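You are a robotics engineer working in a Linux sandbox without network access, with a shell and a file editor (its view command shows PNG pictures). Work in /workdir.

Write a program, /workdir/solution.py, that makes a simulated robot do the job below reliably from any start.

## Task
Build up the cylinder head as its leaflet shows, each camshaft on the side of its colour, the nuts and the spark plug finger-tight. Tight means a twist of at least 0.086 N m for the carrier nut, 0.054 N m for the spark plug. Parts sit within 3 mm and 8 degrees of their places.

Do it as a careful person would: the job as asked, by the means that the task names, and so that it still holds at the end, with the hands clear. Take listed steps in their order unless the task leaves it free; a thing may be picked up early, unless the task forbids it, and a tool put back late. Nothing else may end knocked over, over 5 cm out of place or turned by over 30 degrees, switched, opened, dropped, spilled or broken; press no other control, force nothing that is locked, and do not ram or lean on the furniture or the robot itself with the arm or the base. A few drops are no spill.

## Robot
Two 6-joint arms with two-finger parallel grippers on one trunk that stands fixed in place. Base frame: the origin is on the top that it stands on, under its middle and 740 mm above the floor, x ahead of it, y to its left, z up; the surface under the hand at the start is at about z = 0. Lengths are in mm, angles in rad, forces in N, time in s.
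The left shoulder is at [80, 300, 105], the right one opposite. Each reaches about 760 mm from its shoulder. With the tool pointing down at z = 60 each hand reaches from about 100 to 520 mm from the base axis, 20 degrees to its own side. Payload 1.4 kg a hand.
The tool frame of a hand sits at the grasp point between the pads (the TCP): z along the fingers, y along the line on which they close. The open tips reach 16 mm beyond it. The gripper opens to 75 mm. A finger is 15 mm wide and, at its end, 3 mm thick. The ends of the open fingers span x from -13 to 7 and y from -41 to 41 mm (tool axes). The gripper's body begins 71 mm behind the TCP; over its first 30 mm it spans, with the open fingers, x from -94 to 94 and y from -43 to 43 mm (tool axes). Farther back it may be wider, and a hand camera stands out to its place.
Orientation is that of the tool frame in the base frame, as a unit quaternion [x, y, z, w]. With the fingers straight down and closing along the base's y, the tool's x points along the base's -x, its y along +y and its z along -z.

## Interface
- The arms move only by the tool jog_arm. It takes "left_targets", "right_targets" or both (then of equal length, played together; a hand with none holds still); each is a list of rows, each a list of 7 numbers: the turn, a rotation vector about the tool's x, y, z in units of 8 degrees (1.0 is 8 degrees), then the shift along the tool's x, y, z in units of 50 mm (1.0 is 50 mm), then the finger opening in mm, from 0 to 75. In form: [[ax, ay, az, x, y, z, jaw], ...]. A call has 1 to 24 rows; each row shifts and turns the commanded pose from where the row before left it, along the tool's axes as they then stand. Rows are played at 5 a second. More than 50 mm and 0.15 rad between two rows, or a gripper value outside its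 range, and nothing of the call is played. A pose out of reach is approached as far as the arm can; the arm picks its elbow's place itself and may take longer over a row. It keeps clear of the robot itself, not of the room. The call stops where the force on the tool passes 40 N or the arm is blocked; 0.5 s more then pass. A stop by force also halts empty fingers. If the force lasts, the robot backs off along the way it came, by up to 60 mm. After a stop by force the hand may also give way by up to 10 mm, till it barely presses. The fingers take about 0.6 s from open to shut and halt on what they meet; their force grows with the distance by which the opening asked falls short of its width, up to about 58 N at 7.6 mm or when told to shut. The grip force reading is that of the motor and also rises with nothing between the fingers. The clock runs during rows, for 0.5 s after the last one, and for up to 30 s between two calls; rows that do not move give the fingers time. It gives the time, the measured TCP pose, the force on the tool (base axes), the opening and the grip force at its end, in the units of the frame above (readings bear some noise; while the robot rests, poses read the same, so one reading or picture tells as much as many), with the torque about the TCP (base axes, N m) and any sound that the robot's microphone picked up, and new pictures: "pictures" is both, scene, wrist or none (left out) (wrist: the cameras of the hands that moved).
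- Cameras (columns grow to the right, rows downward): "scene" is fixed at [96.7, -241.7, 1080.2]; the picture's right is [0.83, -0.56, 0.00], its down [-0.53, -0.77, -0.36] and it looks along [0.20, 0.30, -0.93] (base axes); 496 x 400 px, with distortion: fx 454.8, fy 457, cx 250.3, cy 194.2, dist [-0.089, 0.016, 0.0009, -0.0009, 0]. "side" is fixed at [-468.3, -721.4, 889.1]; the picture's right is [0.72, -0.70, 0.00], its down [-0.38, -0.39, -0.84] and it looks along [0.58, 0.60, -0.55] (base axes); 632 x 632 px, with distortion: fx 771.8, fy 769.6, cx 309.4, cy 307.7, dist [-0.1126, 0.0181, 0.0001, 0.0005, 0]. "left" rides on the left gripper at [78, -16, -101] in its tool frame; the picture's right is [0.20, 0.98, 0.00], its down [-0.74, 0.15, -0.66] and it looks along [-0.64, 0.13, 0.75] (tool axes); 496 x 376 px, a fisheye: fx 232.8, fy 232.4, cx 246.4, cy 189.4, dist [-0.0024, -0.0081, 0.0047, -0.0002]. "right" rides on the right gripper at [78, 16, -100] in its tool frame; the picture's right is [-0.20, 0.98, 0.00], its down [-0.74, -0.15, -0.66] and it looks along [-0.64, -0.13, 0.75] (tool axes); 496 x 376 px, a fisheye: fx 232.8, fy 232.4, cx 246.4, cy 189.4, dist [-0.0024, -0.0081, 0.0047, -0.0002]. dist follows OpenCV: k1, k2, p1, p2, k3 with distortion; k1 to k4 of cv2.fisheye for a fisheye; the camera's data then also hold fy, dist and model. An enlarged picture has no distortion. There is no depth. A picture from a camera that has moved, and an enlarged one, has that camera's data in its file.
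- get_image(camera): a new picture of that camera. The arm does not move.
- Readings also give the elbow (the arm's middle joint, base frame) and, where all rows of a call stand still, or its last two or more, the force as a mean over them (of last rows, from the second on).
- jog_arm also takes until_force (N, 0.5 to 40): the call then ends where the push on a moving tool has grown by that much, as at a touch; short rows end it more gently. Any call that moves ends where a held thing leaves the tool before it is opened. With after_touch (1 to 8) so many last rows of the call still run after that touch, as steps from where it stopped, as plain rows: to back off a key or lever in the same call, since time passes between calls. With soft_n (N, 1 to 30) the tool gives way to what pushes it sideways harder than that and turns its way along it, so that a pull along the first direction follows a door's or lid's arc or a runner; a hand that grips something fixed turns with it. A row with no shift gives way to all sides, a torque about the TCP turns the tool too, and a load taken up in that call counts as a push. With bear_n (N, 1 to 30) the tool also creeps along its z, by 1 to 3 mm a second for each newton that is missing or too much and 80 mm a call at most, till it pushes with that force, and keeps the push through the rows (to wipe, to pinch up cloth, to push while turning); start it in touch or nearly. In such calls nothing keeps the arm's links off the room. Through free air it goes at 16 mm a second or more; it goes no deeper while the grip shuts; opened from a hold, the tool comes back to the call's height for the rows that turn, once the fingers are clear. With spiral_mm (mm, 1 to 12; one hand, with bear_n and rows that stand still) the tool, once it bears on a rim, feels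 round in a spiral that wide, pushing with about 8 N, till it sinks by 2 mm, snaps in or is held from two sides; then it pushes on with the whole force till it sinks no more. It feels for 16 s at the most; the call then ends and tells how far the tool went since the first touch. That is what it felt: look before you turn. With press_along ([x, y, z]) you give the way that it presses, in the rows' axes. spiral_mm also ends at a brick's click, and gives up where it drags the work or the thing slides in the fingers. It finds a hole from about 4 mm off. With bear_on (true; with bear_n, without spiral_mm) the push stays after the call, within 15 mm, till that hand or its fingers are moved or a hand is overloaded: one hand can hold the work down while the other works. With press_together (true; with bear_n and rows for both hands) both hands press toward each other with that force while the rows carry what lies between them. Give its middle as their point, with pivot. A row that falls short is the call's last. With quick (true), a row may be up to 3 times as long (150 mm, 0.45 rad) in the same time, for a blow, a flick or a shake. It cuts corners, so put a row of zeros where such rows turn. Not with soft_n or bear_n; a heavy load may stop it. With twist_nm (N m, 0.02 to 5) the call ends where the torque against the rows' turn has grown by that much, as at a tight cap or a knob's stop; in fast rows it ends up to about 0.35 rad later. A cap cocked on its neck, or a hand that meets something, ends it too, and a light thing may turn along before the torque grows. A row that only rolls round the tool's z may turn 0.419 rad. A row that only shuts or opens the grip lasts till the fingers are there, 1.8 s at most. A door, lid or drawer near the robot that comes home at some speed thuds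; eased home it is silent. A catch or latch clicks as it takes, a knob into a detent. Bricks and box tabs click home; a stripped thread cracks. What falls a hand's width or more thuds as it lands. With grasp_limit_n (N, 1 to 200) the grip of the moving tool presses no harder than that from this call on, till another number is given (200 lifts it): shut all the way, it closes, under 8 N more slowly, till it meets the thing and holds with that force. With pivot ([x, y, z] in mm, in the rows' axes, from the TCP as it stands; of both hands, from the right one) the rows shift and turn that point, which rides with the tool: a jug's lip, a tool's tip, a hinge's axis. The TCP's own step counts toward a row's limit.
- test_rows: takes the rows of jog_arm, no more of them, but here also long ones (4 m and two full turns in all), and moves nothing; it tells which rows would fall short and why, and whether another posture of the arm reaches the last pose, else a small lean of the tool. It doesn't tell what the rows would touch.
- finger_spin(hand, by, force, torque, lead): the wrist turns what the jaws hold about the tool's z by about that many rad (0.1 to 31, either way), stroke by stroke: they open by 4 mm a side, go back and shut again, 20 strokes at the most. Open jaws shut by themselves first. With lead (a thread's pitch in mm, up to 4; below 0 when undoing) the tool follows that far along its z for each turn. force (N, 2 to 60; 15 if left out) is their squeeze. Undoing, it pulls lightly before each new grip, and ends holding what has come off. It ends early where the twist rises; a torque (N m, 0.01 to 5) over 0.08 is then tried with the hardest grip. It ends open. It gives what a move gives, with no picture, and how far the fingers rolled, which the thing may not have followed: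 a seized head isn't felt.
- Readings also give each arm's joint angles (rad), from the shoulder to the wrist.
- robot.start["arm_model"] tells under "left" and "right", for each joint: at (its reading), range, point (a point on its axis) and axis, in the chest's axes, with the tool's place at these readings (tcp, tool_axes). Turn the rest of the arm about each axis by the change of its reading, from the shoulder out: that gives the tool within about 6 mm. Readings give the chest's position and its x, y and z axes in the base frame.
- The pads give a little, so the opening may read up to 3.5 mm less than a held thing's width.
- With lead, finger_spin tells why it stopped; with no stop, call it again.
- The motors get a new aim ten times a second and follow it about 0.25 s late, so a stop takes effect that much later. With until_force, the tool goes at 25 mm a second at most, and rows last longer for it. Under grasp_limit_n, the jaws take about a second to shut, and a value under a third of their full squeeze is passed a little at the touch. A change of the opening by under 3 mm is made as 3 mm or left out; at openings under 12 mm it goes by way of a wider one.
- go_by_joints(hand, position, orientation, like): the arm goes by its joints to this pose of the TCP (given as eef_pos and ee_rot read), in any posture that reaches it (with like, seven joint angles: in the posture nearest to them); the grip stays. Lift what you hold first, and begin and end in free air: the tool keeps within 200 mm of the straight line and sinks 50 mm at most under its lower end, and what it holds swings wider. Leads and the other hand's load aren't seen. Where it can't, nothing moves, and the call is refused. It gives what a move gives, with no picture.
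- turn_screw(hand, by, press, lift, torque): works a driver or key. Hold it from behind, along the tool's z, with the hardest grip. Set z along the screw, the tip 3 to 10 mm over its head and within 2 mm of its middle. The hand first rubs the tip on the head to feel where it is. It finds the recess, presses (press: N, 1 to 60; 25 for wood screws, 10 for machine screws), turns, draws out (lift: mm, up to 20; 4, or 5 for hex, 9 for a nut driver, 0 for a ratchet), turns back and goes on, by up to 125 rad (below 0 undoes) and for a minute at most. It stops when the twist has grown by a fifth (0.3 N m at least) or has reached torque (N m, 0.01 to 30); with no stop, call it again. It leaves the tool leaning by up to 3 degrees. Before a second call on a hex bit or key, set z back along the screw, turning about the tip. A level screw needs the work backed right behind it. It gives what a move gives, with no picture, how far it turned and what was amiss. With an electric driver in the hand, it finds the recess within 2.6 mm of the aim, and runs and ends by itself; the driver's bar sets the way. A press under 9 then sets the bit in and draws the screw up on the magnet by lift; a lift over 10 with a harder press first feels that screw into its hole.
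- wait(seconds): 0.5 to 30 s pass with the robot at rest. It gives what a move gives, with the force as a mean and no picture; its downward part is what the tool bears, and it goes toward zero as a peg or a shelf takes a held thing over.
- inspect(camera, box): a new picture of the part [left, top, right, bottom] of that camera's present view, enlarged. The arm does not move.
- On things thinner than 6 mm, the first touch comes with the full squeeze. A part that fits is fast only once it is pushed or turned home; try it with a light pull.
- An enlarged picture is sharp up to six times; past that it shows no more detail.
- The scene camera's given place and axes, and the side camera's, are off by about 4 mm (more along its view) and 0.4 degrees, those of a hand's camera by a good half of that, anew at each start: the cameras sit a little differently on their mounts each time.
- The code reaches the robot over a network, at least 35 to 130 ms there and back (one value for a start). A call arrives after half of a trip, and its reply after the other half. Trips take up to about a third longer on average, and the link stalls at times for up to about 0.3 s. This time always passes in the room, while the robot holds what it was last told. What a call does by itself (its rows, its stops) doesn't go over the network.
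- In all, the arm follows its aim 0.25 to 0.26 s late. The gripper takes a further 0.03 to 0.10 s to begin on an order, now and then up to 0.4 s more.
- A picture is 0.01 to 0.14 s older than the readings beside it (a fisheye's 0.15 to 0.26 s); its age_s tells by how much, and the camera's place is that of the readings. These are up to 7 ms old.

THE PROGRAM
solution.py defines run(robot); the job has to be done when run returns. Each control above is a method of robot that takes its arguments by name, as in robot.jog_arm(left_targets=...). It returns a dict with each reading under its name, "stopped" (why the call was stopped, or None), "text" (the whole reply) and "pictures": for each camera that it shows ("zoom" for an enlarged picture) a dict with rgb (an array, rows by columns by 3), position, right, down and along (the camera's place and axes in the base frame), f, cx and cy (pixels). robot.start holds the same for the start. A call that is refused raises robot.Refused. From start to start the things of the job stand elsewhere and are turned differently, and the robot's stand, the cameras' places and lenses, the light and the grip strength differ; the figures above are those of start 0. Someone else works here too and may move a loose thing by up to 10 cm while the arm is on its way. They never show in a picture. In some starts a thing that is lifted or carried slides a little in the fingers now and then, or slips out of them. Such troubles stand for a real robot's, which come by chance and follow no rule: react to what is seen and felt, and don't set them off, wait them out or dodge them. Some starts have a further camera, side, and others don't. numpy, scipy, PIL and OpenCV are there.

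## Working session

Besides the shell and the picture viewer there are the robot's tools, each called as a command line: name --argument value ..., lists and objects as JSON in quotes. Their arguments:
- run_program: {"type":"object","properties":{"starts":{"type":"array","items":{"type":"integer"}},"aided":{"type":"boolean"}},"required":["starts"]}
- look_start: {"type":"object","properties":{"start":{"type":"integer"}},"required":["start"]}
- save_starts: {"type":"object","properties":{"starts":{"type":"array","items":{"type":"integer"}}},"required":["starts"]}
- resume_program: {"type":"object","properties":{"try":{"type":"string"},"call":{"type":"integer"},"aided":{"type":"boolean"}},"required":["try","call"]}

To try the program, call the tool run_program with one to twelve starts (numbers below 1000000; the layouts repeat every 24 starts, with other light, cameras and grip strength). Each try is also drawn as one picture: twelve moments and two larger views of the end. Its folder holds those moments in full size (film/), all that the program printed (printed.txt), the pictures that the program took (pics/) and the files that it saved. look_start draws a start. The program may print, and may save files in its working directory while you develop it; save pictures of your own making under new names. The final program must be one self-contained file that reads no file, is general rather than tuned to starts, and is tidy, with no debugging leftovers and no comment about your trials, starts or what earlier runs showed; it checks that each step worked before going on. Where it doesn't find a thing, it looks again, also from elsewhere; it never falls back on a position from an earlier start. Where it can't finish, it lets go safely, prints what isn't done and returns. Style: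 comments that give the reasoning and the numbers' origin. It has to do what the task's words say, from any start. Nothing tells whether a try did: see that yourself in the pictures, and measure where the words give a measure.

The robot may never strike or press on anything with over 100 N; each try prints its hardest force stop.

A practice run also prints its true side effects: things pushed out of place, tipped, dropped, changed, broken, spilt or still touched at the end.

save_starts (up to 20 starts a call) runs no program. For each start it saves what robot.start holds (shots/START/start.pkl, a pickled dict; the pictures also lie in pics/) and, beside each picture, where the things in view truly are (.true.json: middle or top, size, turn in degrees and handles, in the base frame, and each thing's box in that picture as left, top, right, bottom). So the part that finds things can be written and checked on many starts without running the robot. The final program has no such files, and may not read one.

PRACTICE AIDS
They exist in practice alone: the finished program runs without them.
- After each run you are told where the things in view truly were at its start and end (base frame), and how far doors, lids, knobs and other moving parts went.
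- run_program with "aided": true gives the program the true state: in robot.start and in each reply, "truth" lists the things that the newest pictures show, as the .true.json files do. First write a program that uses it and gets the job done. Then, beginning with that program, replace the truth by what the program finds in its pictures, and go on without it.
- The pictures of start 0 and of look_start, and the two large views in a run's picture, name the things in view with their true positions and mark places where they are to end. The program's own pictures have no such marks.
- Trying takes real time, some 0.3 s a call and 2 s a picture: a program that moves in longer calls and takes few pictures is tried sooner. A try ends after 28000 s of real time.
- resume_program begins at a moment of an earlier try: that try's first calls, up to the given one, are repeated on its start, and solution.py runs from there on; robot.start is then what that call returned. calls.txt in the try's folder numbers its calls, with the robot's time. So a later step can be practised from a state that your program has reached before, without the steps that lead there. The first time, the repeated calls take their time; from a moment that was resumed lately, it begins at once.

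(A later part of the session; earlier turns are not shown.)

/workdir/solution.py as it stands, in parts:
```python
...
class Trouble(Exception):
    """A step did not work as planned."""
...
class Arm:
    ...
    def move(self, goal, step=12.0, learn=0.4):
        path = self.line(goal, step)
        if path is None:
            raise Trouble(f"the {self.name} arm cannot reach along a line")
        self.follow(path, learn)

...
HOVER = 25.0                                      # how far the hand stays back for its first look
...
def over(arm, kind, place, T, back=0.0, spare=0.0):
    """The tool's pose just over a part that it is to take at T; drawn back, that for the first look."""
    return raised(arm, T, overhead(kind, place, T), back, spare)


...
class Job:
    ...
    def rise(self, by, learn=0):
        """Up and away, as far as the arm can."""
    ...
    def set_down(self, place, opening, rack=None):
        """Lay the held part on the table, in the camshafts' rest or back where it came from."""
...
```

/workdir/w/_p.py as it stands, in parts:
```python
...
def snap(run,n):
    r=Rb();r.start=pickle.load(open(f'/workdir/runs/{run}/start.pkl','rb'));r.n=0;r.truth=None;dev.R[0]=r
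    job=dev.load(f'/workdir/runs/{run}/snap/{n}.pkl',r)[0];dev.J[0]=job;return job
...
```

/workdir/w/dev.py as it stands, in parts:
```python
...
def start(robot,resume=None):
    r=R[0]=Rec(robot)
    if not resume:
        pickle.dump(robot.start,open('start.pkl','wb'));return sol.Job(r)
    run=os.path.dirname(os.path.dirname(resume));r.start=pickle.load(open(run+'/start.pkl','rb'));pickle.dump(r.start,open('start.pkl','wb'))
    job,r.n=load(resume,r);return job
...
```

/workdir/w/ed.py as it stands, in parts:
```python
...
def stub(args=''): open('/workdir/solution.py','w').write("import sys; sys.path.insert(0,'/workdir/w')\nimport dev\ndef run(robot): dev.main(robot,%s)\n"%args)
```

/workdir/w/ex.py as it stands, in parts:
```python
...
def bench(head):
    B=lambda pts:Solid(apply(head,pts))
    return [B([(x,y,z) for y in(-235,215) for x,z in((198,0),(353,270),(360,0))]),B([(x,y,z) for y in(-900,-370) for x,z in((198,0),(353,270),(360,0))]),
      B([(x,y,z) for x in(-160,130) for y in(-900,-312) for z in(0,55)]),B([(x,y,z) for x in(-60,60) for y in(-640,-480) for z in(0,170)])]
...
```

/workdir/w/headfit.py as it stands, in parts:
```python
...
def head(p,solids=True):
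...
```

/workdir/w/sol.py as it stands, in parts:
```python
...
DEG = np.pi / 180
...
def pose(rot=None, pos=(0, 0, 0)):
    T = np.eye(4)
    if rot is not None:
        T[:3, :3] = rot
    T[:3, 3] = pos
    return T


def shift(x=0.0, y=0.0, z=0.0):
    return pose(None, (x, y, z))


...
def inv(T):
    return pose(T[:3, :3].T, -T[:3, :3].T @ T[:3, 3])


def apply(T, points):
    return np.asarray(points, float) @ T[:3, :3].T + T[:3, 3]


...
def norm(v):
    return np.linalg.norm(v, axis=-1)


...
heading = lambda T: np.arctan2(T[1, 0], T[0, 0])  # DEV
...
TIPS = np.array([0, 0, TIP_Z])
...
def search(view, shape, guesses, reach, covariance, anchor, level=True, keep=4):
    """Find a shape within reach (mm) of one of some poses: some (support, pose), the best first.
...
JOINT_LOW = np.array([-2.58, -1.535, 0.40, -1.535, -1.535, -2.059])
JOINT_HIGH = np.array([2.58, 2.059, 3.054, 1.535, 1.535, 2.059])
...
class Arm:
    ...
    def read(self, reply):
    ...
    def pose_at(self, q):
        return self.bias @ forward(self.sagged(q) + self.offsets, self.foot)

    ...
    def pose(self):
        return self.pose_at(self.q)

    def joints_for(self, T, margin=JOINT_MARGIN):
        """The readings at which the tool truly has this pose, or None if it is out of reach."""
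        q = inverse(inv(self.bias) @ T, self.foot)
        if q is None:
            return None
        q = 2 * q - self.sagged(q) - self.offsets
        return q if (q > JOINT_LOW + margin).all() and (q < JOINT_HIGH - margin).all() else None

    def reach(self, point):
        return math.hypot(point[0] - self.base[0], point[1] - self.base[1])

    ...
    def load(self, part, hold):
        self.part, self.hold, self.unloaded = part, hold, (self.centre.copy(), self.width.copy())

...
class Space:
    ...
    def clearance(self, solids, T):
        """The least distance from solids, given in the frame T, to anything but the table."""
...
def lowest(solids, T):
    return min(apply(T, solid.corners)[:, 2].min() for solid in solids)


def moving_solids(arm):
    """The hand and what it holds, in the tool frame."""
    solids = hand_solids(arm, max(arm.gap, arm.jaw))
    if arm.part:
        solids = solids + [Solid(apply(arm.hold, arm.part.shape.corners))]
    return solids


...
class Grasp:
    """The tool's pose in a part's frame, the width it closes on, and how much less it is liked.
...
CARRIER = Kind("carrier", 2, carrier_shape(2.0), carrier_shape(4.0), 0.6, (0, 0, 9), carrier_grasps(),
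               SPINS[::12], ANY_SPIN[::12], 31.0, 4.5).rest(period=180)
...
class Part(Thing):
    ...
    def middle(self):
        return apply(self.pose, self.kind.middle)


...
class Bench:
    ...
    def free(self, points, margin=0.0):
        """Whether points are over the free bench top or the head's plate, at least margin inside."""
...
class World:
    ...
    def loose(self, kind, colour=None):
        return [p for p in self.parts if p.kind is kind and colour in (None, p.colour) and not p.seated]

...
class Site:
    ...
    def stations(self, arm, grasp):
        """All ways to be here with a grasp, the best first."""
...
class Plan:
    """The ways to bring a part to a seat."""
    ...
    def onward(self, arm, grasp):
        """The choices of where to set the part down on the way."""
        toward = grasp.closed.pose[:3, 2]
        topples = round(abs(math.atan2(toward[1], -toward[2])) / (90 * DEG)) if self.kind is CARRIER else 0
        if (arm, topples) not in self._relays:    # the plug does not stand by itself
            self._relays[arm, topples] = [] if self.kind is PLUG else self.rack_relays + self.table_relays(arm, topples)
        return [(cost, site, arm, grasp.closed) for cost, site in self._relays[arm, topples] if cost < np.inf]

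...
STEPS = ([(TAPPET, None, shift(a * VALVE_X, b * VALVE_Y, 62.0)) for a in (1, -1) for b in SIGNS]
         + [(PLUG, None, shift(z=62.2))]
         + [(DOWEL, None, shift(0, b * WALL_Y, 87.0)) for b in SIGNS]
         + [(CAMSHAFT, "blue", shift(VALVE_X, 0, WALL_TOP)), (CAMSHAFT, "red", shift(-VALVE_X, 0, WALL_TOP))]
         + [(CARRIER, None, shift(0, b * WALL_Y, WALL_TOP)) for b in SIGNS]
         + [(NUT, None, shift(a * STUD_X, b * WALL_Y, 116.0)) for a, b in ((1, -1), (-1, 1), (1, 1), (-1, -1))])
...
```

```bash
cd /workdir/runs/050_start84; sed -n '402,434p;458,524p' log.txt | cut -c1-190
```

```text
558  fetch camshaft [484. 588. 34.] left grasp 157 2.79 5.89
561    best [(24, 0.42), (-155, 0.4), (17, 0.38), (-138, 0.37), (177, 0.37), (154, 0.38), (-178, 0.37), (-170, 0.4), (52, 0.37), (-119, 0.34)]
561    best [(23, 0.42), (17, 0.38), (-178, 0.37), (-155, 0.38), (-138, 0.37), (154, 0.38), (-123, 0.35), (177, 0.37), (-119, 0.34), (-141, 0.38)]
561    best [(160, 0.3), (-141, 0.26), (-156, 0.3), (-128, 0.26), (-143, 0.28), (-124, 0.26), (-168, 0.27), (-174, 0.28), (-160, 0.29), (176, 0.26)]
561    best [(22, 0.39), (22, 0.39), (25, 0.44), (22, 0.39), (46, 0.31), (160, 0.33), (-174, 0.29), (-163, 0.3), (159, 0.32), (-150, 0.29)]
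561    part 0.42 [1.19 2.56 0.06] [-0.56 -0.63 -0.67] | T [117. 212. 34.] off [-3.9 -2.9 0.1] tilt 22/24
564    best [(24, 0.4), (26, 0.42), (23, 0.42), (-140, 0.41), (-180, 0.37), (-168, 0.4), (153, 0.36), (164, 0.38), (-131, 0.35), (-155, 0.4)]
564    best [(22, 0.6), (22, 0.6), (-158, 0.53), (36, 0.47), (-172, 0.48), (-144, 0.47), (-130, 0.45), (-166, 0.41), (147, 0.47), (161, 0.47)]
564    part 0.60 [-0.69 -3.44 2.65] [0.45 -1.4 0.17] | T [117. 212. 34.] off [-3.2 0.5 -2.6] tilt 22/22
569    grasp [0.1 -0.33 -0.31] gap 27.40 50.10
570    load [0. -4.45 -19.22 -27. 0. 0. ]
571    loose 0.56 0.56 [0. -0.02 -0.03 -0.01 0. -0. ]
571    rolled 0.56 0.57 -0.01
571    held 0.56 0.36 27.40 [-0.49 -0.04 0.14 -0.99 0.1 0.01] | T [106. 206. 46.] off [-2.7 0.9 -2. ] tilt 18/18
571  deliver seat 3.00 0.00 -2.55
575    head 0.84 426 [0.35 -0.46 0.13]
576    loose 0.56 0.33 [-0.18 2.39 1.47 -0.11 1.55 0.26]
576    rolled 0.56 0.56 0.00
576    held 0.56 0.15 27.30 [0.84 0.1 4.55 -3.79 0.57 1.15] | T [42. 9. 120.] off [-0.1 -0.4 0.3] tilt 6/6
588    head 0.82 287 [0.76 0.73 -0.31]
588    aim [-0.74 -0.79 0.49] [-0.12 0.21 0.03]
593    head 0.81 282 [0.01 -0.03 -0.04]
593    aim [0.03 0.14 0.34] [0.1 0.17 -0.02]
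594     dip 4.00 [-0.07 -0.31 1.92] | T [38. 8. 100.] off [0.4 -0.4 0.2] tilt 1/1
595     z 0.50 [2.06 0.45 0.01] [4.8, 2.4, -1.1] | T [39. 8. 99.] off [-0.8 -1.1 1. ] tilt 3/3
596     z -3.00 [2.33 0.52 0.14] [3.0, 1.8, 0.5] | T [39. 8. 98.] off [-1. -1.2 -0.2] tilt 3/3
597     z side [2.23 0.88 0.09] | T [39. 8. 98.] off [-0.9 -1.6 -0.1] tilt 3/4
597    unload [-1.4 -12.87 -17.27 -8.63 -1.56 -2.1 ] [-0.44 -3.15 2.56 9.37 -1.14 -1.2 ]
599    risen [-1.2 0.3 35.73]
600    head 0.81 345 [-1.4 -0.85 0.31]
601    best [(-11, 0.58), (169, 0.49), (-164, 0.47), (-178, 0.46), (-150, 0.46), (-25, 0.45), (155, 0.45), (127, 0.44), (3, 0.43), (2, 0.44)]
601    part 0.58 [-2.51 -0.68 -0.47] [-0.26 -7.65 0.01] | T [37. 8. 98.] off [-0.4 -0.9 0.3] tilt 11/11
601   confirm camshaft [-0.59 -0.1 -0.34] 11.30
631  fetch camshaft [483. 590. 34.] left grasp 157 2.67 5.77
634    best [(9, 0.47), (16, 0.4), (148, 0.37), (-173, 0.38), (33, 0.38), (172, 0.38), (-157, 0.37), (162, 0.38), (145, 0.36), (159, 0.36)]
634    best [(9, 0.43), (4, 0.37), (150, 0.35), (140, 0.37), (162, 0.36), (22, 0.36), (-165, 0.37), (-144, 0.35), (168, 0.35), (-151, 0.36)]
634    best [(9, 0.48), (-158, 0.38), (148, 0.33), (162, 0.33), (164, 0.33), (-140, 0.32), (22, 0.4), (-131, 0.33), (9, 0.47), (-145, 0.34)]
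634    best [(9, 0.4), (9, 0.4), (148, 0.32), (29, 0.32), (-178, 0.33), (142, 0.31), (-140, 0.31), (-164, 0.32), (154, 0.31), (-147, 0.31)]
634    part 0.47 [0.67 -1.28 -0.44] [-0.9 -3.62 -0.14] | T [117. 212. 34.] off [-2.8 -0.8 0.5] tilt 9/9
636    best [(12, 0.48), (9, 0.59), (-165, 0.39), (-179, 0.41), (-163, 0.38), (170, 0.39), (140, 0.38), (154, 0.38), (-1, 0.41), (25, 0.37)]
636    part 0.59 [-0.46 -1.01 1.9 ] [0.49 0.22 0.06] | T [117. 212. 34.] off [-2.3 0.2 -1.4] tilt 9/9
638    grasp [-0.35 -0.27 0.69] gap 27.40 50.10
639    load [0. -16.53 -18.53 -9.76 0. 0. ]
640    loose 0.59 0.59 [0.01 0. -0. 0.01 -0. 0.01]
640    rolled 0.59 0.59 0.01
640    held 0.59 0.39 27.40 [-0.04 0.06 -0.72 0.04 0.18 0.41] | T [111. 207. 47.] off [-2.1 0.3 -1.7] tilt 7/7
640  deliver seat 3.55 0.00 -2.55
644    head 0.84 401 [0.24 -0.12 0.01]
645    loose 0.53 0.53 [0. -0.01 -0.01 -0.01 -0.01 0.01]
645    rolled 0.53 0.53 -0.02
645    held 0.53 0.53 27.40 [0. 0.11 -0.1 -0.24 -0.12 -0.09] | T [38. 9. 130.] off [0. -0.3 -0.2] tilt 2/3
651    head 0.80 260 [-0.45 -0.51 -0.29]
651    aim [0.28 0.3 0.32] [0.21 0.05 -0.17]
652     dip 4.00 [0.18 -0.68 4.35] | T [38. 8. 103.] off [0.1 -0. 0.7] tilt 2/2
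653     z 0.50 [1.02 -0.11 2.11] [2.9, 0.9, -3.1] | T [38. 8. 100.] off [-0.7 -0.6 -0.1] tilt 3/3
654     z -3.00 [0.79 -0.18 -0.1 ] [-1.3, 1.0, 0.3] | T [38. 8. 98.] off [-0.5 -0.5 0.1] tilt 3/3
655     z -6.50 [0.73 -0.24 -0.15] [0.3, 1.1, 3.1] | T [38. 8. 98.] off [-0.4 -0.5 0.2] tilt 3/3
656     z side [0.69 0.25 0.27] | T [38. 8. 98.] off [-0.4 -0.9 -0.3] tilt 3/3
656    unload [-2.02 -26.14 -13.28 -9.79 0.76 -2.24] [-0.33 3.37 3.98 -3.97 0.58 -0.45]
657     TRUE blue [403.0, 388.0, 98.0] 7
658    risen [-0.34 0.16 37.04]
659    head 0.82 307 [-0.34 0.39 0.17]
660    best [(-7, 0.54), (160, 0.42), (173, 0.45), (-20, 0.42), (-159, 0.43), (-145, 0.45), (-173, 0.42), (7, 0.4), (167, 0.39), (-104, 0.4)]
660    part 0.54 [-0.8 -0.22 -0.66] [-0.12 -3.53 -0.02] | T [38. 8. 98.] off [0.4 -0.7 0.4] tilt 7/7
660   confirm camshaft [-0.41 -0.27 -0.37] 6.74
660  fetch camshaft [401. 384. 98.] left grasp 167 7.23 16.15
664    head 0.83 510 [-0.87 -0.81 0.32]
665    best [(-7, 0.69), (173, 0.59), (-174, 0.58), (-22, 0.55), (-147, 0.54), (158, 0.53), (6, 0.53), (-160, 0.53), (21, 0.53), (34, 0.51)]
665    part 0.69 [0.03 0.97 0.36] [0.35 -0.54 -0.19] | T [38. 8. 98.] off [0.4 -1.7 0. ] tilt 7/7
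667    best [(-7, 0.74), (173, 0.63), (-159, 0.57), (21, 0.57), (-173, 0.58), (145, 0.53), (-145, 0.56), (-21, 0.56), (159, 0.55), (7, 0.54)]
667    part 0.74 [0.01 -0.04 0.77] [-0.05 0.3 0.21] | T [38. 8. 98.] off [0.4 -1.7 -0.8] tilt 7/7
670    grasp [-0.29 0.72 0.57] gap 27.40 49.90
671    load [0. 0. 0. 0. 0. 0.]
672    loose 0.29 0.37 [0.6 -1.3 5.86 -5.51 -2.38 -0.53]
672    rolled 0.37 0.37 -0.01
672    held 0.37 0.15 27.40 [1.73 -0.09 0.91 0.4 5.83 0.19] | T [36. 8. 107.] off [-1. -0.5 0.6] tilt 10/11
672  deliver seat 4.03 0.00 -2.55
673    head 0.85 371 [-0.36 0.33 -0.58]
674    loose 0.67 0.67 [-0.23 0.03 -0.3 -0.29 1.38 0.23]
674    rolled 0.67 0.67 1.37
674    held 0.67 0.37 27.40 [-1.13 -0.13 -2.02 0.3 1.22 -0.26] | T [36. 8. 107.] off [-0.5 -0.9 -0.4] tilt 10/12
686    head 0.76 215 [0.43 -0.51 0.02]
686    aim [-0.47 -0.37 -0.76] [0.86 1.02 0.09]
697    head 0.74 218 [0. 0.03 0.25]
697    aim [-0.36 -0.35 -0.64] [0.89 0.76 0.33]
708    head 0.73 208 [0.1 -0.21 -0.45]
708    aim [0.18 -0.76 1.96] [0.9 0.28 0.02]
719    head 0.78 223 [0.2 -0.07 0.17]
719    aim [0.27 -1.45 -0.99] [1.11 0.81 -0.16]
720     dip 4.00 [-0.06 1. 6.26] | T [38. 9. 103.] off [0.4 -0.7 -1.1] tilt 6/3
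721     z 0.50 [0.57 -1.47 2.63] [5.6, -0.5, 1.2] | T [37. 8. 99.] off [-1.3 0.8 -1.7] tilt 4/3
722     z -3.00 [0.59 -0.76 1.21] [4.1, -0.2, 2.1] | T [37. 8. 98.] off [-1.4 0.1 -1.3] tilt 3/3
723     z side [0.47 -0.54 0.99] | T [37. 8. 98.] off [-1.2 -0.2 -1.1] tilt 3/3
723    unload [-2.14 -6.58 -10.03 9.04 -6.19 -1.73] [1.29 -3.95 6.02 5.43 3.71 1.04]
724     TRUE blue [404.0, 388.0, 98.0] 11
725    risen [-1.21 -0.08 38.29]
726    head 0.79 282 [-1. 0.92 0.01]
727    best [(11, 0.64), (-169, 0.57), (-3, 0.52), (163, 0.5), (177, 0.52), (24, 0.5), (149, 0.51), (-155, 0.5), (-142, 0.5), (135, 0.49)]
727    part 0.64 [0.38 1.46 -1.5 ] [-0.37 13.8 0.11] | T [39. 8. 98.] off [0.4 -1.6 0.4] tilt 11/11
727   confirm camshaft [0.57 0.62 -0.46] 10.76
```

```bash
cd /workdir/runs; python - <<'EOF'
import glob,re,pickle,collections
rows=[]
for f in sorted(glob.glob('0[345]*_start*/log.txt')):
    L=open(f).read().split('\n')
    hy=None
    for i,l in enumerate(L):
        if 'z side' in l:
            m=re.search(r'z side \[\s*(\S+)\s+(\S+)\s+(\S+?)\s*\]',l)
            prev=L[i-1]
            p=re.search(r' z (\S+) \[\s*(\S+)\s+(\S+)\s+(\S+?)\s*\]',prev)
            c=next((x for x in L[i:i+22] if 'confirm camshaft' in x),None)
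            fe=next((x for x in L[i::-1] if 'fetch camshaft' in x),'')
            st=[x for x in L[:i] if 'STEP' in x]
            if m and p and c:
                cm=re.search(r'\[\s*(\S+)\s+(\S+)\s+(\S+?)\s*\] (\S+)',c)
                n=int(re.search(r'start(\d+)',f)[1])
                t=re.search(r'T \[\s*(\S+)',l)
                rows.append((n%24,f[:3],st[-1].split()[2] if st else '?',float(p[1]),float(p[2]),float(m[1]),t and t[1],float(cm[1]),float(cm[4])))
print(len(rows))
import numpy as np
by=collections.defaultdict(list)
for r in rows:
    if r[1]>='040': by[r[0]].append(r)
for k in sorted(by):
    a=np.array([[r[4],r[5],r[8]] for r in by[k]])
    print(k,len(a),'fail',(a[:,2]>5.5).sum(),'before',a[:,0].mean().round(1),'after',a[:,1].mean().round(1),' '.join(f'{r[4]:.1f}>{r[5]:.1f}:{r[8]:.0f}' for r in by[k][:12]))
EOF
```

```text
209
0 2 fail 0 before -0.3 after -0.2 -0.2>-0.3:3 -0.3>-0.1:3
1 2 fail 0 before 0.6 after 0.3 0.1>0.1:2 1.1>0.5:3
2 2 fail 0 before 0.1 after -0.3 -0.2>-0.5:2 0.5>-0.1:4
3 4 fail 0 before 0.2 after -0.4 -0.3>-0.7:3 -0.8>-0.1:5 1.3>-0.3:4 0.5>-0.4:3
4 5 fail 1 before 0.4 after 0.2 0.4>0.1:2 -0.0>0.3:3 0.2>-0.0:3 0.7>0.0:7 0.5>0.8:5
5 4 fail 0 before 0.3 after -0.2 -0.0>-0.3:4 0.0>-0.1:3 0.6>-0.2:3 0.5>-0.1:4
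6 5 fail 1 before 0.2 after -0.1 0.1>-0.4:3 -0.1>-0.1:3 -0.0>-0.4:4 0.6>0.1:6 0.5>0.3:3
7 4 fail 1 before 0.1 after 0.0 -0.4>-0.2:3 -0.3>-0.8:3 1.0>1.1:11 0.1>0.1:3
8 5 fail 1 before 0.7 after 0.4 0.2>-0.1:4 -0.4>-0.4:2 2.1>2.5:11 1.3>0.6:1 0.4>-0.5:4
9 4 fail 0 before -0.1 after -0.1 0.6>0.6:3 -0.3>-0.3:3 -0.6>-0.5:3 -0.1>-0.1:3
10 5 fail 1 before 0.6 after 0.6 2.8>2.6:4 -0.5>-0.3:3 0.3>0.4:3 0.8>0.4:11 -0.2>-0.2:4
11 5 fail 1 before 0.4 after 0.3 0.5>0.6:6 0.1>-0.3:4 1.0>1.3:4 0.0>-0.3:4 0.6>0.2:3
12 16 fail 9 before 0.8 after 0.6 0.6>-0.2:4 0.1>0.1:3 0.8>0.2:3 0.2>0.3:3 -1.4>-1.4:11 -1.6>-1.4:6 -0.1>0.1:4 0.2>-0.1:3 3.4>3.3:3 1.9>2.0:11 2.3>2.2:11 0.7>0.7:7
13 8 fail 2 before 0.8 after 0.6 -0.0>-0.2:3 -0.3>-0.4:3 3.3>3.7:5 0.7>0.5:8 0.5>1.0:5 1.0>0.1:4 1.0>0.8:7 -0.2>-0.5:3
14 7 fail 1 before 1.1 after 0.5 0.4>-0.1:5 0.8>-0.3:3 2.0>0.6:3 2.7>2.4:4 1.2>0.7:11 0.5>0.2:2 -0.0>-0.2:3
15 2 fail 0 before -0.2 after -0.0 -0.2>-0.2:5 -0.1>0.1:4
16 2 fail 0 before -0.5 after -0.5 -0.3>0.0:3 -0.7>-1.0:3
17 3 fail 1 before 0.6 after 0.3 0.9>0.6:8 1.2>1.0:2 -0.1>-0.6:2
18 2 fail 0 before -0.4 after -0.5 -0.3>-0.6:3 -0.4>-0.4:3
19 8 fail 2 before -0.2 after -0.3 -0.4>-0.2:3 0.6>0.2:4 -0.2>-0.1:3 0.8>0.5:3 -0.8>-1.3:11 -3.3>-3.1:10 0.3>-0.1:3 1.8>2.0:4
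20 3 fail 1 before -0.2 after -0.3 -0.2>-0.5:4 -0.1>-0.4:6 -0.1>-0.1:3
21 2 fail 0 before -0.0 after -0.4 -0.2>-0.5:4 0.1>-0.3:4
22 3 fail 1 before -0.2 after -0.5 0.3>-0.4:1 0.2>-0.1:6 -1.0>-0.9:3
23 2 fail 0 before 0.2 after -0.0 0.2>-0.4:3 0.3>0.4:5
```

```bash
cd /workdir/runs; ls 050_start79/snap 050_start83/snap | tr '\n' ' '; echo; grep -n -E "STEP|TROUBLE|deliver|fetch|confirm|INJECT|risen" 050_start79/log.txt | sed -n '/STEP 8/,$p' | head -30 | cut -c1-170; echo; sed -n '/STEP 9/,$p' 050_start83/log.txt | grep -v -E "best|faces|spare" | head -70 | cut -c1-190
```

```text
050_start79/snap: 100.pkl 135.pkl 166.pkl 209.pkl 384.pkl 446.pkl 497.pkl 63.pkl 655.pkl stuck709.pkl  050_start83/snap: 113.pkl 160.pkl 202.pkl 238.pkl 417.pkl 457.pkl 493.pkl 571.pkl 61.pkl 675.pkl 
404:655 STEP 8 camshaft
405:655  fetch camshaft [395. 256. 34.] left grasp 157 1.10 2.76
415:665  deliver seat 1.55 0.00 -2.55
416:667 INJECT ('camshaft', 8) [391.94 267.95 61.15]
418:667 TROUBLE the left arm was stopped: the held thing left the tool (injected)
425:681  fetch camshaft [307. 339. 15.] left grasp 61 2.96 21.78
435:691  deliver [395. 248. 34.] 5.00 0.00 35.94
447:709    risen [-3.8 1.69 1.35]
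448:709  fetch camshaft [396. 255. 34.] left grasp 133 2.14 5.57
449:709 TROUBLE the left arm has no clear way
450:709  fetch camshaft [396. 255. 34.] left grasp 132 3.39 6.89
451:709 TROUBLE the left arm has no clear way
452:709  fetch camshaft [396. 255. 34.] left grasp 134 4.30 8.12
453:709 TROUBLE the left arm has no clear way
454:709  fetch camshaft [396. 255. 34.] left grasp 132 5.48 8.97
455:709 TROUBLE the left arm has no clear way
456:709  fetch camshaft [396. 255. 34.] left grasp 134 6.39 10.21
457:709 TROUBLE the left arm has no clear way
458:709  fetch camshaft [396. 255. 34.] left grasp 132 7.57 11.06
459:709 TROUBLE the left arm has no clear way
460:709  fetch camshaft [396. 255. 34.] left grasp 140 2.49 12.14
461:709 TROUBLE the left arm has no clear way
462:709  fetch camshaft [396. 255. 34.] left grasp 134 8.52 12.34
463:709 TROUBLE the left arm has no clear way
464:709  fetch camshaft [396. 255. 34.] left grasp 132 9.71 13.20
465:709 TROUBLE the left arm has no clear way
466:709  fetch camshaft [396. 255. 34.] left grasp 140 4.08 13.73
467:709 TROUBLE the left arm has no clear way
468:709  fetch camshaft [396. 255. 34.] left grasp 134 10.65 14.46
469:709 TROUBLE the left arm has no clear way

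675 STEP 9 carrier
675  fetch carrier [285. -121. 9.] left grasp 1 1.99 4.72
679    part 0.77 [1.73 -1.22 2.67] [-0.13 -0.11 0.23] | T [-80. -201. 9.] off [-1. 2.2 -3. ] tilt 0/0
682    part 0.78 [-0.39 -0.05 -0.68] [-0.15 0.03 -0.01] | T [-80. -201. 9.] off [-0.6 2.2 0.3] tilt 0/0
691    grasp [0.87 0.65 0.68] gap 16.70 50.00
692    load [0. -2.93 -8.54 -2.7 0. 0. ]
693    loose 0.78 0.83 [-0.78 -0.1 0.52 0.03 0.01 -0.01]
693    held 0.78 0.72 16.70 [0.5 -0. -0.03 0.36 -0.23 -0.14] | T [-83. -199. 25.] off [-1.7 1.6 -0.2] tilt 1/0
693  deliver seat 2.79 0.00 0.01
695 INJECT ('carrier', 9) [279.83 -119.56 37.95]
695 STOPPED the held thing left the tool (injected)
695 TEXT heard: thud
695 TROUBLE the left arm was stopped: the held thing left the tool (injected)
698     TRUEC [284.0, -141.0, 9.0] 2.00 90
703  look left [285. -119. 11.] 53.27
703  found carrier  [284. -139. 10.] 0.73
704    part 0.82 [0.46 -0.52 -1.78] [-0.1 -0.1 -0.07] | T [-81. -221. 9.] off [0.1 -0.5 0.8] tilt 90/90
704  fetch carrier [284. -140. 9.] left grasp 85 2.56 17.37
708    part 0.75 [-1.63 -2.28 -1.91] [0.33 0.57 -3.05] | T [-81. -221. 9.] off [1.8 1.8 1.5] tilt 90/90
711    part 0.64 [-0.44 -0.35 -0.14] [-0.18 0.3 -0.72] | T [-81. -221. 9.] off [2.2 2.1 1.7] tilt 90/90
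720     TRUEC [284.0, -140.0, 9.0] 101.00 90
720    grasp [1.36 -1.49 2.4 ] gap 17.70 49.40
721    load [0. -0.73 -12.14 3.93 0. 0. ]
722    loose 0.66 0.74 [0.08 3.24 0.97 3.12 -0.15 0.72]
722    held 0.74 0.30 17.70 [0.01 0.66 -1.09 -2.87 0.56 0.33] | T [-82. -217. 24.] off [1.3 3. -0.6] tilt 91/88
724 TROUBLE there is nowhere to put the carrier as it is held
726 TROUBLE there is nowhere to put the carrier as it is held
728 TROUBLE there is nowhere to put the carrier as it is held
730 TROUBLE there is nowhere to put the carrier as it is held
732 TROUBLE there is nowhere to put the carrier as it is held
734 TROUBLE there is nowhere to put the carrier as it is held
736 TROUBLE there is nowhere to put the carrier as it is held
738 TROUBLE there is nowhere to put the carrier as it is held
740 TROUBLE there is nowhere to put the carrier as it is held
742 TROUBLE there is nowhere to put the carrier as it is held
744 TROUBLE there is nowhere to put the carrier as it is held
746 TROUBLE there is nowhere to put the carrier as it is held
748 TROUBLE there is nowhere to put the carrier as it is held
750 TROUBLE there is nowhere to put the carrier as it is held
752 TROUBLE there is nowhere to put the carrier as it is held
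754 TROUBLE there is nowhere to put the carrier as it is held
756 TROUBLE there is nowhere to put the carrier as it is held
758 TROUBLE there is nowhere to put the carrier as it is held
760 TROUBLE there is nowhere to put the carrier as it is held
762 TROUBLE there is nowhere to put the carrier as it is held
764 TROUBLE there is nowhere to put the carrier as it is held
766 TROUBLE there is nowhere to put the carrier as it is held
768 TROUBLE there is nowhere to put the carrier as it is held
770 TROUBLE there is nowhere to put the carrier as it is held
772 TROUBLE there is nowhere to put the carrier as it is held
774 TROUBLE there is nowhere to put the carrier as it is held
776 TROUBLE there is nowhere to put the carrier as it is held
776 FINAL {'blue inlet camshaft': (4,), 'red exhaust camshaft': (4,)}
776 END FAIL a carrier could not be fitted (there is nowhere to put the carrier as it is held)
```

```bash
cd /workdir/runs; cat 0[34]*_start*/log.txt 050*/log.txt | grep TROUBLE | sed -E 's/^[0-9]+ //' | cut -c1-90 | sort | uniq -c | sort -rn | head -40; for r in 04[3-9] 050; do grep -l "no clear way" ${r}_start*/log.txt; done | tr '\n' ' '
```

```text
    271 TROUBLE no hand can take the carrier where it lies
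    127 TROUBLE the left arm was stopped: the held thing left the tool (injected)
    102 TROUBLE the left arm has no clear way
     94 TROUBLE there is nowhere to put the carrier as it is held
     91 TROUBLE the carrier is not where it was
     48 TROUBLE the right hand's camera does not make out the head
     39 TROUBLE the nut did not go in
     38 TROUBLE no hand can take the camshaft where it lies
     32 TROUBLE test
     26 TROUBLE the carrier did not go in
     22 TROUBLE no hand can take the nut where it lies
     20 TROUBLE the spark plug did not go in
     20 TROUBLE the camshaft is not where it was
     18 TROUBLE the nut is not where it was
     18 TROUBLE the head is not made out
     18 TROUBLE the fingers landed on something by the carrier
     17 TROUBLE the dowel did not go in
     16 TROUBLE the tappet is not where it was
     12 TROUBLE the camshaft did not go in
      8 TROUBLE the right arm was stopped: the held thing left the tool (injected)
      7 TROUBLE the tappet did not go in
      6 TROUBLE the left arm was stopped: stopped in row 7 (left hand): the held thing left the to
      6 TROUBLE no hand can take the tappet where it lies
      5 TROUBLE the nut did not screw home
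      5 TROUBLE the left hand's camera does not face what it is to look at
      5 TROUBLE the left arm was stopped: stopped in row 5 (left hand): the held thing left the to
      5 TROUBLE the fingers landed on something by the dowel
      4 TROUBLE the left arm was stopped: stopped in row 6 (left hand): the held thing left the to
      4 TROUBLE the fingers landed on something by the tappet
      4 TROUBLE the fingers landed on something by the spark plug
      4 TROUBLE the fingers landed on something by the nut
      3 TROUBLE there is nowhere to put the camshaft as it is held
      3 TROUBLE the fingers did not close on the nut as planned
      3 TROUBLE the dowel is not where it was
      2 TROUBLE the left arm was stopped: stopped in row 8 (left hand): the held thing left the to
      2 TROUBLE the left arm was stopped: out of reach
      2 TROUBLE the left arm cannot reach along a line
      2 TROUBLE the fingers landed on something by the camshaft
      2 TROUBLE the camshaft is just out of reach
      1 TROUBLE the right arm was stopped: stopped in row 6 (right hand): the held thing left the 
048_start65/log.txt 048_start69/log.txt 048_start71/log.txt 050_start79/log.txt 
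```

```bash
cd /workdir/w; ./P <<'EOF'
job=snap('050_start83',675)
f=open('/workdir/runs/050_start83/rec.pkl','rb');R={}
while 1:
    try: n,name,k,r=pickle.load(f);R[n]=(name,k,r)
    except EOFError: break
for n in (722,723,724,725,726): print(n,R[n][0],R[n][2]['text'][:400].replace('\n',' | ') if R[n][0]=='test_rows' else '')
arm=job.arms[0];arm.read(R[721][2]);print(arm.q,arm.pose[:3,3])
g=CARRIER.grasps[85];print(g.pose,g.closed is g)
part=min(job.world.loose(CARRIER),key=lambda p:norm(p.middle-(285,-121,9)));job.world.parts.remove(part)
arm.part=part;arm.hold=inv(g.closed.pose);part.pose=arm.pose@arm.hold
plan=Plan(job.world,job.arms,part,job.world.head@STEPS[9][2])
gr=Grasp(inv(arm.hold),19.2)
ch=plan.onward(arm,gr);print(len(ch))
for c,site,a,g2 in ch: print(round(c,1),site.places[0][1][:3,3].round(),round(heading(site.places[0][1])/DEG),[round(s.cost,1) for s in site.stations(a,g2)])
EOF
```

```text
722 inspect 
723 test_rows left hand would fall short: row 14 (row 14: the arm would meet the robot's body; short by 4.0 mm and 0.105 rad; another posture of the arm reaches the last pose)
724 test_rows left hand would fall short: row 14 (row 14: the arm would meet the robot's body; short by 4.0 mm and 0.105 rad; another posture of the arm reaches the last pose)
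725 test_rows left hand would fall short: row 14 (row 14: the arm would meet the robot's body; short by 4.0 mm and 0.105 rad; another posture of the arm reaches the last pose)
726 test_rows left hand would fall short: row 14 (row 14: the arm would meet the robot's body; short by 4.0 mm and 0.105 rad; another posture of the arm reaches the last pose)
[-1.2  0.8  1.   1.3 -0.   1.9] [ 281.5 -138.9   38.1]
[[ -1.    0.   -0.1   1.5]
 [ -0.1   0.    1.  -18.6]
 [  0.    1.   -0.    9. ]
 [  0.    0.    0.    1. ]] True
10
10.5 [229.  61.  11.] 90 []
10.5 [220.  61.  11.] -90 []
10.7 [209.  -2.  11.] 60 []
10.6 [209.   1.  11.] 90 []
10.7 [201.   3.  11.] -120 []
10.6 [200.   1.  11.] -90 []
10.6 [289. 281.  11.] 90 []
10.5 [288. 283.  11.] 120 [np.float64(2.6)]
10.6 [280. 281.  11.] -90 []
10.5 [280. 279.  11.] -60 [np.float64(2.6)]
```

```bash
cd /workdir/w; ./P <<'EOF'
job=snap('050_start83',675)
world=job.world;arm=job.arms[0]
print(world.head[:3,3],[(p.kind.name,p.middle.round().tolist()) for p in world.parts if not p.seated])
part=min(job.world.loose(CARRIER),key=lambda p:norm(p.middle-(285,-121,9)));job.world.parts.remove(part)
space=world.space(part);spots=[];first=left=arm
for spot in sorted(world.places[world.bench.free(world.places, 45)] * (1, 1, 0), key=lambda p: (first.reach(p) - 290) ** 2 + (left.reach(p) - 290) ** 2):
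    if (all(norm(spot - other) > 55 for other in spots) and norm(spot) > 190 and min(a.reach(spot) for a in job.arms) > 190 and norm(space.cloud[:, :2] - spot[:2]).min() > 42):
        spots.append(spot);print(spot.round(),round(arm.reach(spot)),round(norm(space.cloud[:, :2] - spot[:2]).min()))
EOF
```

```text
[364.6  81.1   0. ] [('camshaft rest', [410.0, 300.0, 10.0]), ('carrier', [285.0, -121.0, 9.0]), ('carrier', [150.0, 98.0, 9.0]), ('plug stand', [452.0, -76.0, 12.0]), ('nut', [375.0, -187.0, 6.0]), ('nut', [391.0, -137.0, 6.0]), ('nut', [253.0, -28.0, 5.0]), ('nut', [512.0, -192.0, 6.0])]
[225.  61.   0.] 291 52
[304. 221.   0.] 257 44
[205.   1.   0.] 333 48
[284. 341.   0.] 228 59
[284. 281.   0.] 225 61
[244. 201.   0.] 209 50
[185. -59.   0.] 381 67
[245. -79.   0.] 422 44
[ 165. -120.    0.] 433 119
[305. -59.   0.] 435 52
[504. 201.   0.] 455 43
[ 225. -139.    0.] 469 107
[365. -59.   0.] 471 52
[504. 141.   0.] 472 52
[ 285. -119.    0.] 476 88
[505.  81.   0.] 495 52
[ 265. -179.    0.] 521 102
[505.  21.   0.] 525 52
[ 325. -159.    0.] 530 49
[525. -38.   0.] 575 59
[ 425. -179.    0.] 602 43
[525. -98.   0.] 613 51
[ 565. -158.    0.] 682 55
[ 625. -138.    0.] 715 117
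[ 566. -218.    0.] 724 52
[ 625. -198.    0.] 754 106
```

```bash
cd /workdir/w; ./P <<'EOF'
job=snap('050_start79','stuck709');arm,goal,space=job.stuck
print(arm.q,JOINT_LOW,JOINT_HIGH);print(arm.pose.round(2))
solids=moving_solids(arm)
def room(q):
    T=arm.pose_at(q);return min(space.clearance(solids,T),lowest(solids,T))
np.set_printoptions(precision=2)
print(room(arm.q),arm.gap,arm.jaw)
for j in range(6):
    for s in (-1,1):
        d=np.zeros(6);d[j]=s
        print(j,s,[round(room(arm.q+d*a),1) for a in (0.01,0.02,0.04,0.07,0.1,0.15,0.2,0.3)],(apply(arm.pose_at(arm.q+d*0.1),TIPS)-apply(arm.pose,TIPS)).round())
for d in ([0,0,-1],):
    print([None if (q:=arm.joints_for(arm.pose@shift(z=-z),0.0)) is None else round(room(q),1) for z in (2,5,10,20,30)])
print([None if (q:=arm.joints_for(shift(z=z)@arm.pose,0.0)) is None else round(room(q),1) for z in (2,5,10,20,30)])
EOF
```

```text
[-0.2 -0.1  3.  -0.9 -0.   1.5] [-2.6 -1.5  0.4 -1.5 -1.5 -2.1] [2.6 2.1 3.1 1.5 1.5 2.1]
[[  0.2   0.4   0.9 386.4]
 [  1.   -0.   -0.2 269.3]
 [ -0.1   0.9  -0.4  42.5]
 [  0.    0.    0.    1. ]]
3.8405921616922285 42.6 39.1
0 -1 [np.float64(3.9), np.float64(4.0), np.float64(4.4), np.float64(4.2), np.float64(3.9), np.float64(3.2), np.float64(-0.1), np.float64(-7.9)] [ -4. -34.   0.]
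0 1 [np.float64(3.8), np.float64(3.7), np.float64(3.0), np.float64(-2.0), np.float64(-2.3), np.float64(-2.8), np.float64(-2.8), np.float64(8.8)] [ 1. 34.  0.]
1 -1 [np.float64(0.7), np.float64(-1.5), np.float64(-2.2), np.float64(-2.2), np.float64(-1.4), np.float64(9.5), 20.0, 20.0] [ 5. -1. 32.]
1 1 [np.float64(2.7), np.float64(-0.4), np.float64(-1.8), np.float64(-7.3), np.float64(-16.3), np.float64(-31.0), np.float64(-45.3), np.float64(-72.9)] [ -8.   2. -31.]
2 -1 [np.float64(-0.6), np.float64(-2.4), np.float64(-2.9), np.float64(-2.6), np.float64(1.7), np.float64(18.6), np.float64(18.6), np.float64(11.5)] [30. -7. 37.]
2 1 [np.float64(1.5), np.float64(-1.2), np.float64(-1.6), np.float64(-9.0), np.float64(-18.3), np.float64(-33.0), np.float64(-46.7), np.float64(-71.1)] [-34.   8. -33.]
3 -1 [np.float64(1.4), np.float64(-1.1), np.float64(-2.1), np.float64(-2.7), np.float64(-2.2), np.float64(-1.6), np.float64(9.4), 20.0] [ 9. -2. 24.]
3 1 [np.float64(3.3), np.float64(0.8), np.float64(-1.4), np.float64(-2.2), np.float64(-7.3), np.float64(-17.4), np.float64(-27.1), np.float64(-45.3)] [-12.   3. -22.]
4 -1 [np.float64(3.7), np.float64(3.5), np.float64(3.2), np.float64(2.7), np.float64(-0.7), np.float64(-1.0), np.float64(-0.6), np.float64(-2.2)] [-1. 18.  2.]
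4 1 [np.float64(4.0), np.float64(4.1), np.float64(4.5), np.float64(4.7), np.float64(4.3), np.float64(3.0), np.float64(2.2), np.float64(2.9)] [ -0. -19.  -2.]
5 -1 [np.float64(4.3), np.float64(4.7), np.float64(4.1), np.float64(2.6), np.float64(1.2), np.float64(-1.1), np.float64(-1.5), np.float64(-1.6)] [-2. -0. -4.]
5 1 [np.float64(3.4), np.float64(2.9), np.float64(1.9), np.float64(0.5), np.float64(-0.9), np.float64(-1.8), np.float64(-2.2), np.float64(-2.3)] [ 2. -0.  4.]
[np.float64(3.9), np.float64(3.9), np.float64(4.1), np.float64(7.5), None]
[np.float64(2.1), np.float64(-0.7), np.float64(-1.7), np.float64(-1.5), np.float64(-1.1)]
```

```bash
cd /workdir/runs; grep -H "TROUBLE.*stopped in row.*held thing\|has slipped out" 0*_start*/log.txt | cut -c1-110 | awk -F: '{print $1, $2,$3}' | while read f n rest; do echo -n "$f $n: "; grep -E "^[0-9]+  fetch" $f | awk -v n=$n '$1<=n' | tail -1 | cut -c1-60 | tr '\n' ' '; grep -E "^[0-9]+  (look|found)" $f | awk -v n=$n '$1>n' | head -2 | cut -c1-55 | tr '\n' ' '; echo; done; cat ../w/dropsum.sh; cat ../w/summ.sh
```

```text
034_start6/log.txt 594: 581  fetch camshaft [437. 282. 34.] left grasp 181 1.55 4.26 601  look left [449. 301. 11.] 56.41 601  found camshaft blue [435. 283. 26.] 0.47 0.96 
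035_start13/log.txt 367: 353  fetch camshaft [377. 294. 34.] left grasp 324 2.10 38.7 
036_start19/log.txt 77: 61  fetch camshaft [499. 325. 34.] left grasp 24 1.98 3.50 85  look left [503. 338. 12.] 56.60 85  found camshaft blue [499. 328. 24.] 0.49 0.92 
036_start19/log.txt 107: 89  fetch camshaft [498. 324. 33.] left grasp 72 2.78 5.94 115  look left [483. 338. 12.] 56.57 118  look left [443. 338. 12.] 12.83 
036_start6/log.txt 212: 198  fetch camshaft [349. 281. 34.] left grasp 38 3.21 6.42 219  look left [349. 300. 11.] 56.78 219  found camshaft red [378. 270. 22.] 0.38 0.82 
038_start10/log.txt 519: 507  fetch carrier [163. 157. 9.] left grasp 0 0.61 2.66 533  look left [134. 446. 11.] 54.72 533  found carrier  [112. 508. 9.] 0.84 
038_start21/log.txt 632: 611  fetch camshaft [441. 249. 34.] left grasp 2 1.65 4.17 640  look left [444. 271. 10.] 56.58 640  found camshaft blue [441. 250. 33.] 0.59 
038_start21/log.txt 1451: 1284  fetch nut [537. -247. 6.] right grasp 4 2.46 14.24 
038_start5/log.txt 533: 515  fetch camshaft [176. 313. 18.] left grasp 1 2.02 3.63 542  look left [171. 343. 11.] 52.83 542  found camshaft red [201. 299. 16.] 0.53 
038_start6/log.txt 723: 708  fetch camshaft [353. 279. 35.] left grasp 0 0.92 2.66 731  look left [369. 227. 11.] 38.72 731  found camshaft red [330. 272. 19.] 0.48 
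038_start6/log.txt 743: 734  fetch camshaft [328. 272. 21.] left grasp 160 2.29 39.3 751  look left [349. 280. 11.] 56.43 751  found camshaft red [327. 275. 20.] 0.39 
040_start13/log.txt 95: 76  fetch carrier [265. -120. 9.] left grasp 1 2.57 7.35 108  look left [263. -117. 11.] 56.71 112  look left [323. -157. 11.] 16.81 
041_start3/log.txt 73: 61  fetch carrier [245. 31. 9.] left grasp 3 1.66 5.09 81  look left [224. 22. 11.] 48.90 81  found carrier  [259. 34. 11.] 0.73 
043_start36/log.txt 786: 774  fetch carrier [349. 243. 9.] left grasp 1 0.78 2.81 794  look left [349. 220. 11.] 51.66 794  found carrier  [359. 234. 8.] 0.83 
046_start36/log.txt 545: 534  fetch carrier [349. 243. 9.] left grasp 1 0.76 2.79 553  look left [349. 220. 11.] 52.07 553  found carrier  [349. 245. 9.] 0.84 
046_start54/log.txt 608: 591  fetch camshaft [342. 266. 34.] left grasp 244 2.48 33.4 617  look left [420. 262. 11.] 53.21 617  found camshaft red [430. 265. 33.] 0.64 
046_start54/log.txt 754: 742  fetch carrier [276. -94. 9.] left grasp 1 1.54 4.49 762  look left [282. -99. 11.] 53.20 762  found carrier  [290. -103. 12.] 0.84 
046_start55/log.txt 717: 708  fetch carrier [152. 46. 9.] right grasp 4 1.51 11.59 730  look left [160. 40. 11.] 53.08 730  found carrier  [154. 45. 5.] 0.93 
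047_start62/log.txt 342: 329  fetch camshaft [485. 295. 34.] left grasp 158 1.95 4.43 350  look left [471. 283. 12.] 53.25 350  found camshaft blue [483. 297. 33.] 0.42 
047_start62/log.txt 363: 351  fetch camshaft [481. 297. 33.] left grasp 84 1.91 31.20 371  look left [411. 283. 11.] 53.25 371  found camshaft blue [426. 282. 22.] 0.56 
047_start62/log.txt 465: 453  fetch camshaft [398. 286. 32.] left grasp 132 1.07 14.7 473  look left [411. 283. 11.] 53.20 473  found camshaft blue [400. 284. 32.] 0.56 
048_start67/log.txt 75: 62  fetch carrier [236. 27. 9.] left grasp 1 0.84 3.64 83  look left [239. 12. 11.] 51.28 83  found carrier  [247. 21. 5.] 0.84 
048_start67/log.txt 97: 85  fetch carrier [248. 20. 3.] left grasp 55 0.87 15.38 109  look left [217. 53. 11.] 51.15 109  found carrier  [241. 23. 8.] 0.80 
048_start67/log.txt 101: 85  fetch carrier [248. 20. 3.] left grasp 55 0.87 15.38 109  look left [217. 53. 11.] 51.15 109  found carrier  [241. 23. 8.] 0.80 
050_start84/log.txt 177: 167  fetch tappet [80. 589. 11.] left grasp 0 0.64 3.35 184  look left [130. 596. 11.] 45.00 184  found tappet  [86. 593. 11.] 0.70 
#!/bin/bash
for d in "$@"; do echo -n "$(basename $d | cut -c10-): "; awk '/INJECT/{printf "\n   DROP@%s ",$1} /STEP/{printf "%s@%s ",$3,$1} / fetch /{printf "f "} / look /{printf "L"} / found cam| found carr/{printf "F "} /TROUBLE/&&!/was stopped/{n=$1;$1="";$2="";if($0!=p)printf "[%s%s] ",n,substr($0,1,36);else printf "+";p=$0} /STOPPED/&&!/inject/{printf "REAL-STOP@%s ",$1} /deliver \[/{printf "(relay %s) ",$NF} /deliver seat/{printf "seat "} /IMPASSE/{printf "IMPASSE"} END{print ""}' $d/log.txt; done
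#!/bin/bash
# brief account of runs: calls at each step, troubles
for d in "$@"; do echo -n "$(basename $d): "; awk '/SURVEY/{$1="";printf "%s; ",substr($0,1,80)} /STEP/{printf "%s@%s ",$3,$1} /TROUBLE|STOPPED|TEXT|REFUSED|cal failed/{n=$1;$1="";$2="";if($0!=p)printf "[%s%s] ",n,substr($0,1,44);else printf "+";p=$0} /deliver \[/{printf "(relay) "} /FINAL|END/{$1="";printf "%s",substr($0,1,90)} END{print ""}' $d/log.txt; done
```

```bash
cd /workdir/w; ./E <<'EOF'
sub('80','''            arm.move(shift(*seat[:3, :3] @ (-2.0, 0, -0.7)) @ arm.pose, 6.0, 0)
''','''            # A push of 3 N slides it to the side of its saddles that it leans to.
            arm.move(shift(*seat[:3, :3] @ (-6.0, 0, -0.7)) @ arm.pose, 4.0, 0)
''')
sub('70','''        poses = [T] + [over(arm, self.kind, place, T, back) for back in (0, HOVER) * self.taking]
''','''        # The hand has to get in, and out again; from the head it can always rise.
        backs = (0, HOVER) if self.taking else (0,) * (self.head is None)
        poses = [T] + [over(arm, self.kind, place, T, back) for back in backs]
''')
sub('70','''        space, spots, relays = world.space(self.part), [], []
''','''        # The five best spots nearly always do; after a failure more are weighed.
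        space, spots, relays, count = world.space(self.part), [], [], min(5 + 6 * self.part.misses, 17)
''')
sub('70','''len(spots) < 5 and''','''len(spots) < count and''')
sub('70','''        """Where to put the part once it is held."""
''','''        """Where to put the part once it is held; None if there is nowhere."""
''')
sub('70','''        if station is None:
            raise Trouble(f"there is nowhere to put the {self.kind.name} as it is held")
        return station

    def taking''','''        return station

    def taking''')
sub('80','''        log(" deliver", "seat"''','''        if station is None:
            if part.misses < 2:
                raise Trouble(f"there is nowhere to put the {kind.name} as it is held")
            return self.set_down(part.origin, arm.gap + 9)
        log(" deliver", "seat"''')
stub("only=(7,8)")
EOF
cd /workdir/runs; for n in $(seq 0 23); do f=$(ls -d 0[45]*_start*/log.txt | while read f; do s=${f#*start}; s=${s%/*}; [ $((s%24)) = $n ] && echo $f; done | tail -1); echo -n "$n: $(grep -m1 ' head s' $f | cut -d'[' -f2 | cut -d']' -f1) | "; done; cat ../solution.py
```

```text
0: 364.2 132.8 | 1: 365.9 79.  | 2: 317.5 332.5 | 3: 363.5 81.  | 4: 371.2 79.2 | 5: 311.1 229.4 | 6: 366.4 77.4 | 7: 363.7 75.9 | 8: 363.2 377.  | 9: 362.4 82.4 | 10: 357.3 372.7 | 11: 364.6 81.1 | 12: 363.9 375.7 | 13: 362.4 81.4 | 14: 368.3 82.1 | 15: 371. 130.4 | 16: 370.9 80.6 | 17: 361.3 375.3 | 18: 362.6 385.6 | 19: 359.6 134.3 | 20: 363. 375.4 | 21: 373.4 77.  | 22: 361.6 79.6 | 23: 359.9 80.6 | import sys; sys.path.insert(0,'/workdir/w')
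import dev
def run(robot): dev.main(robot,only=(7,8))
```

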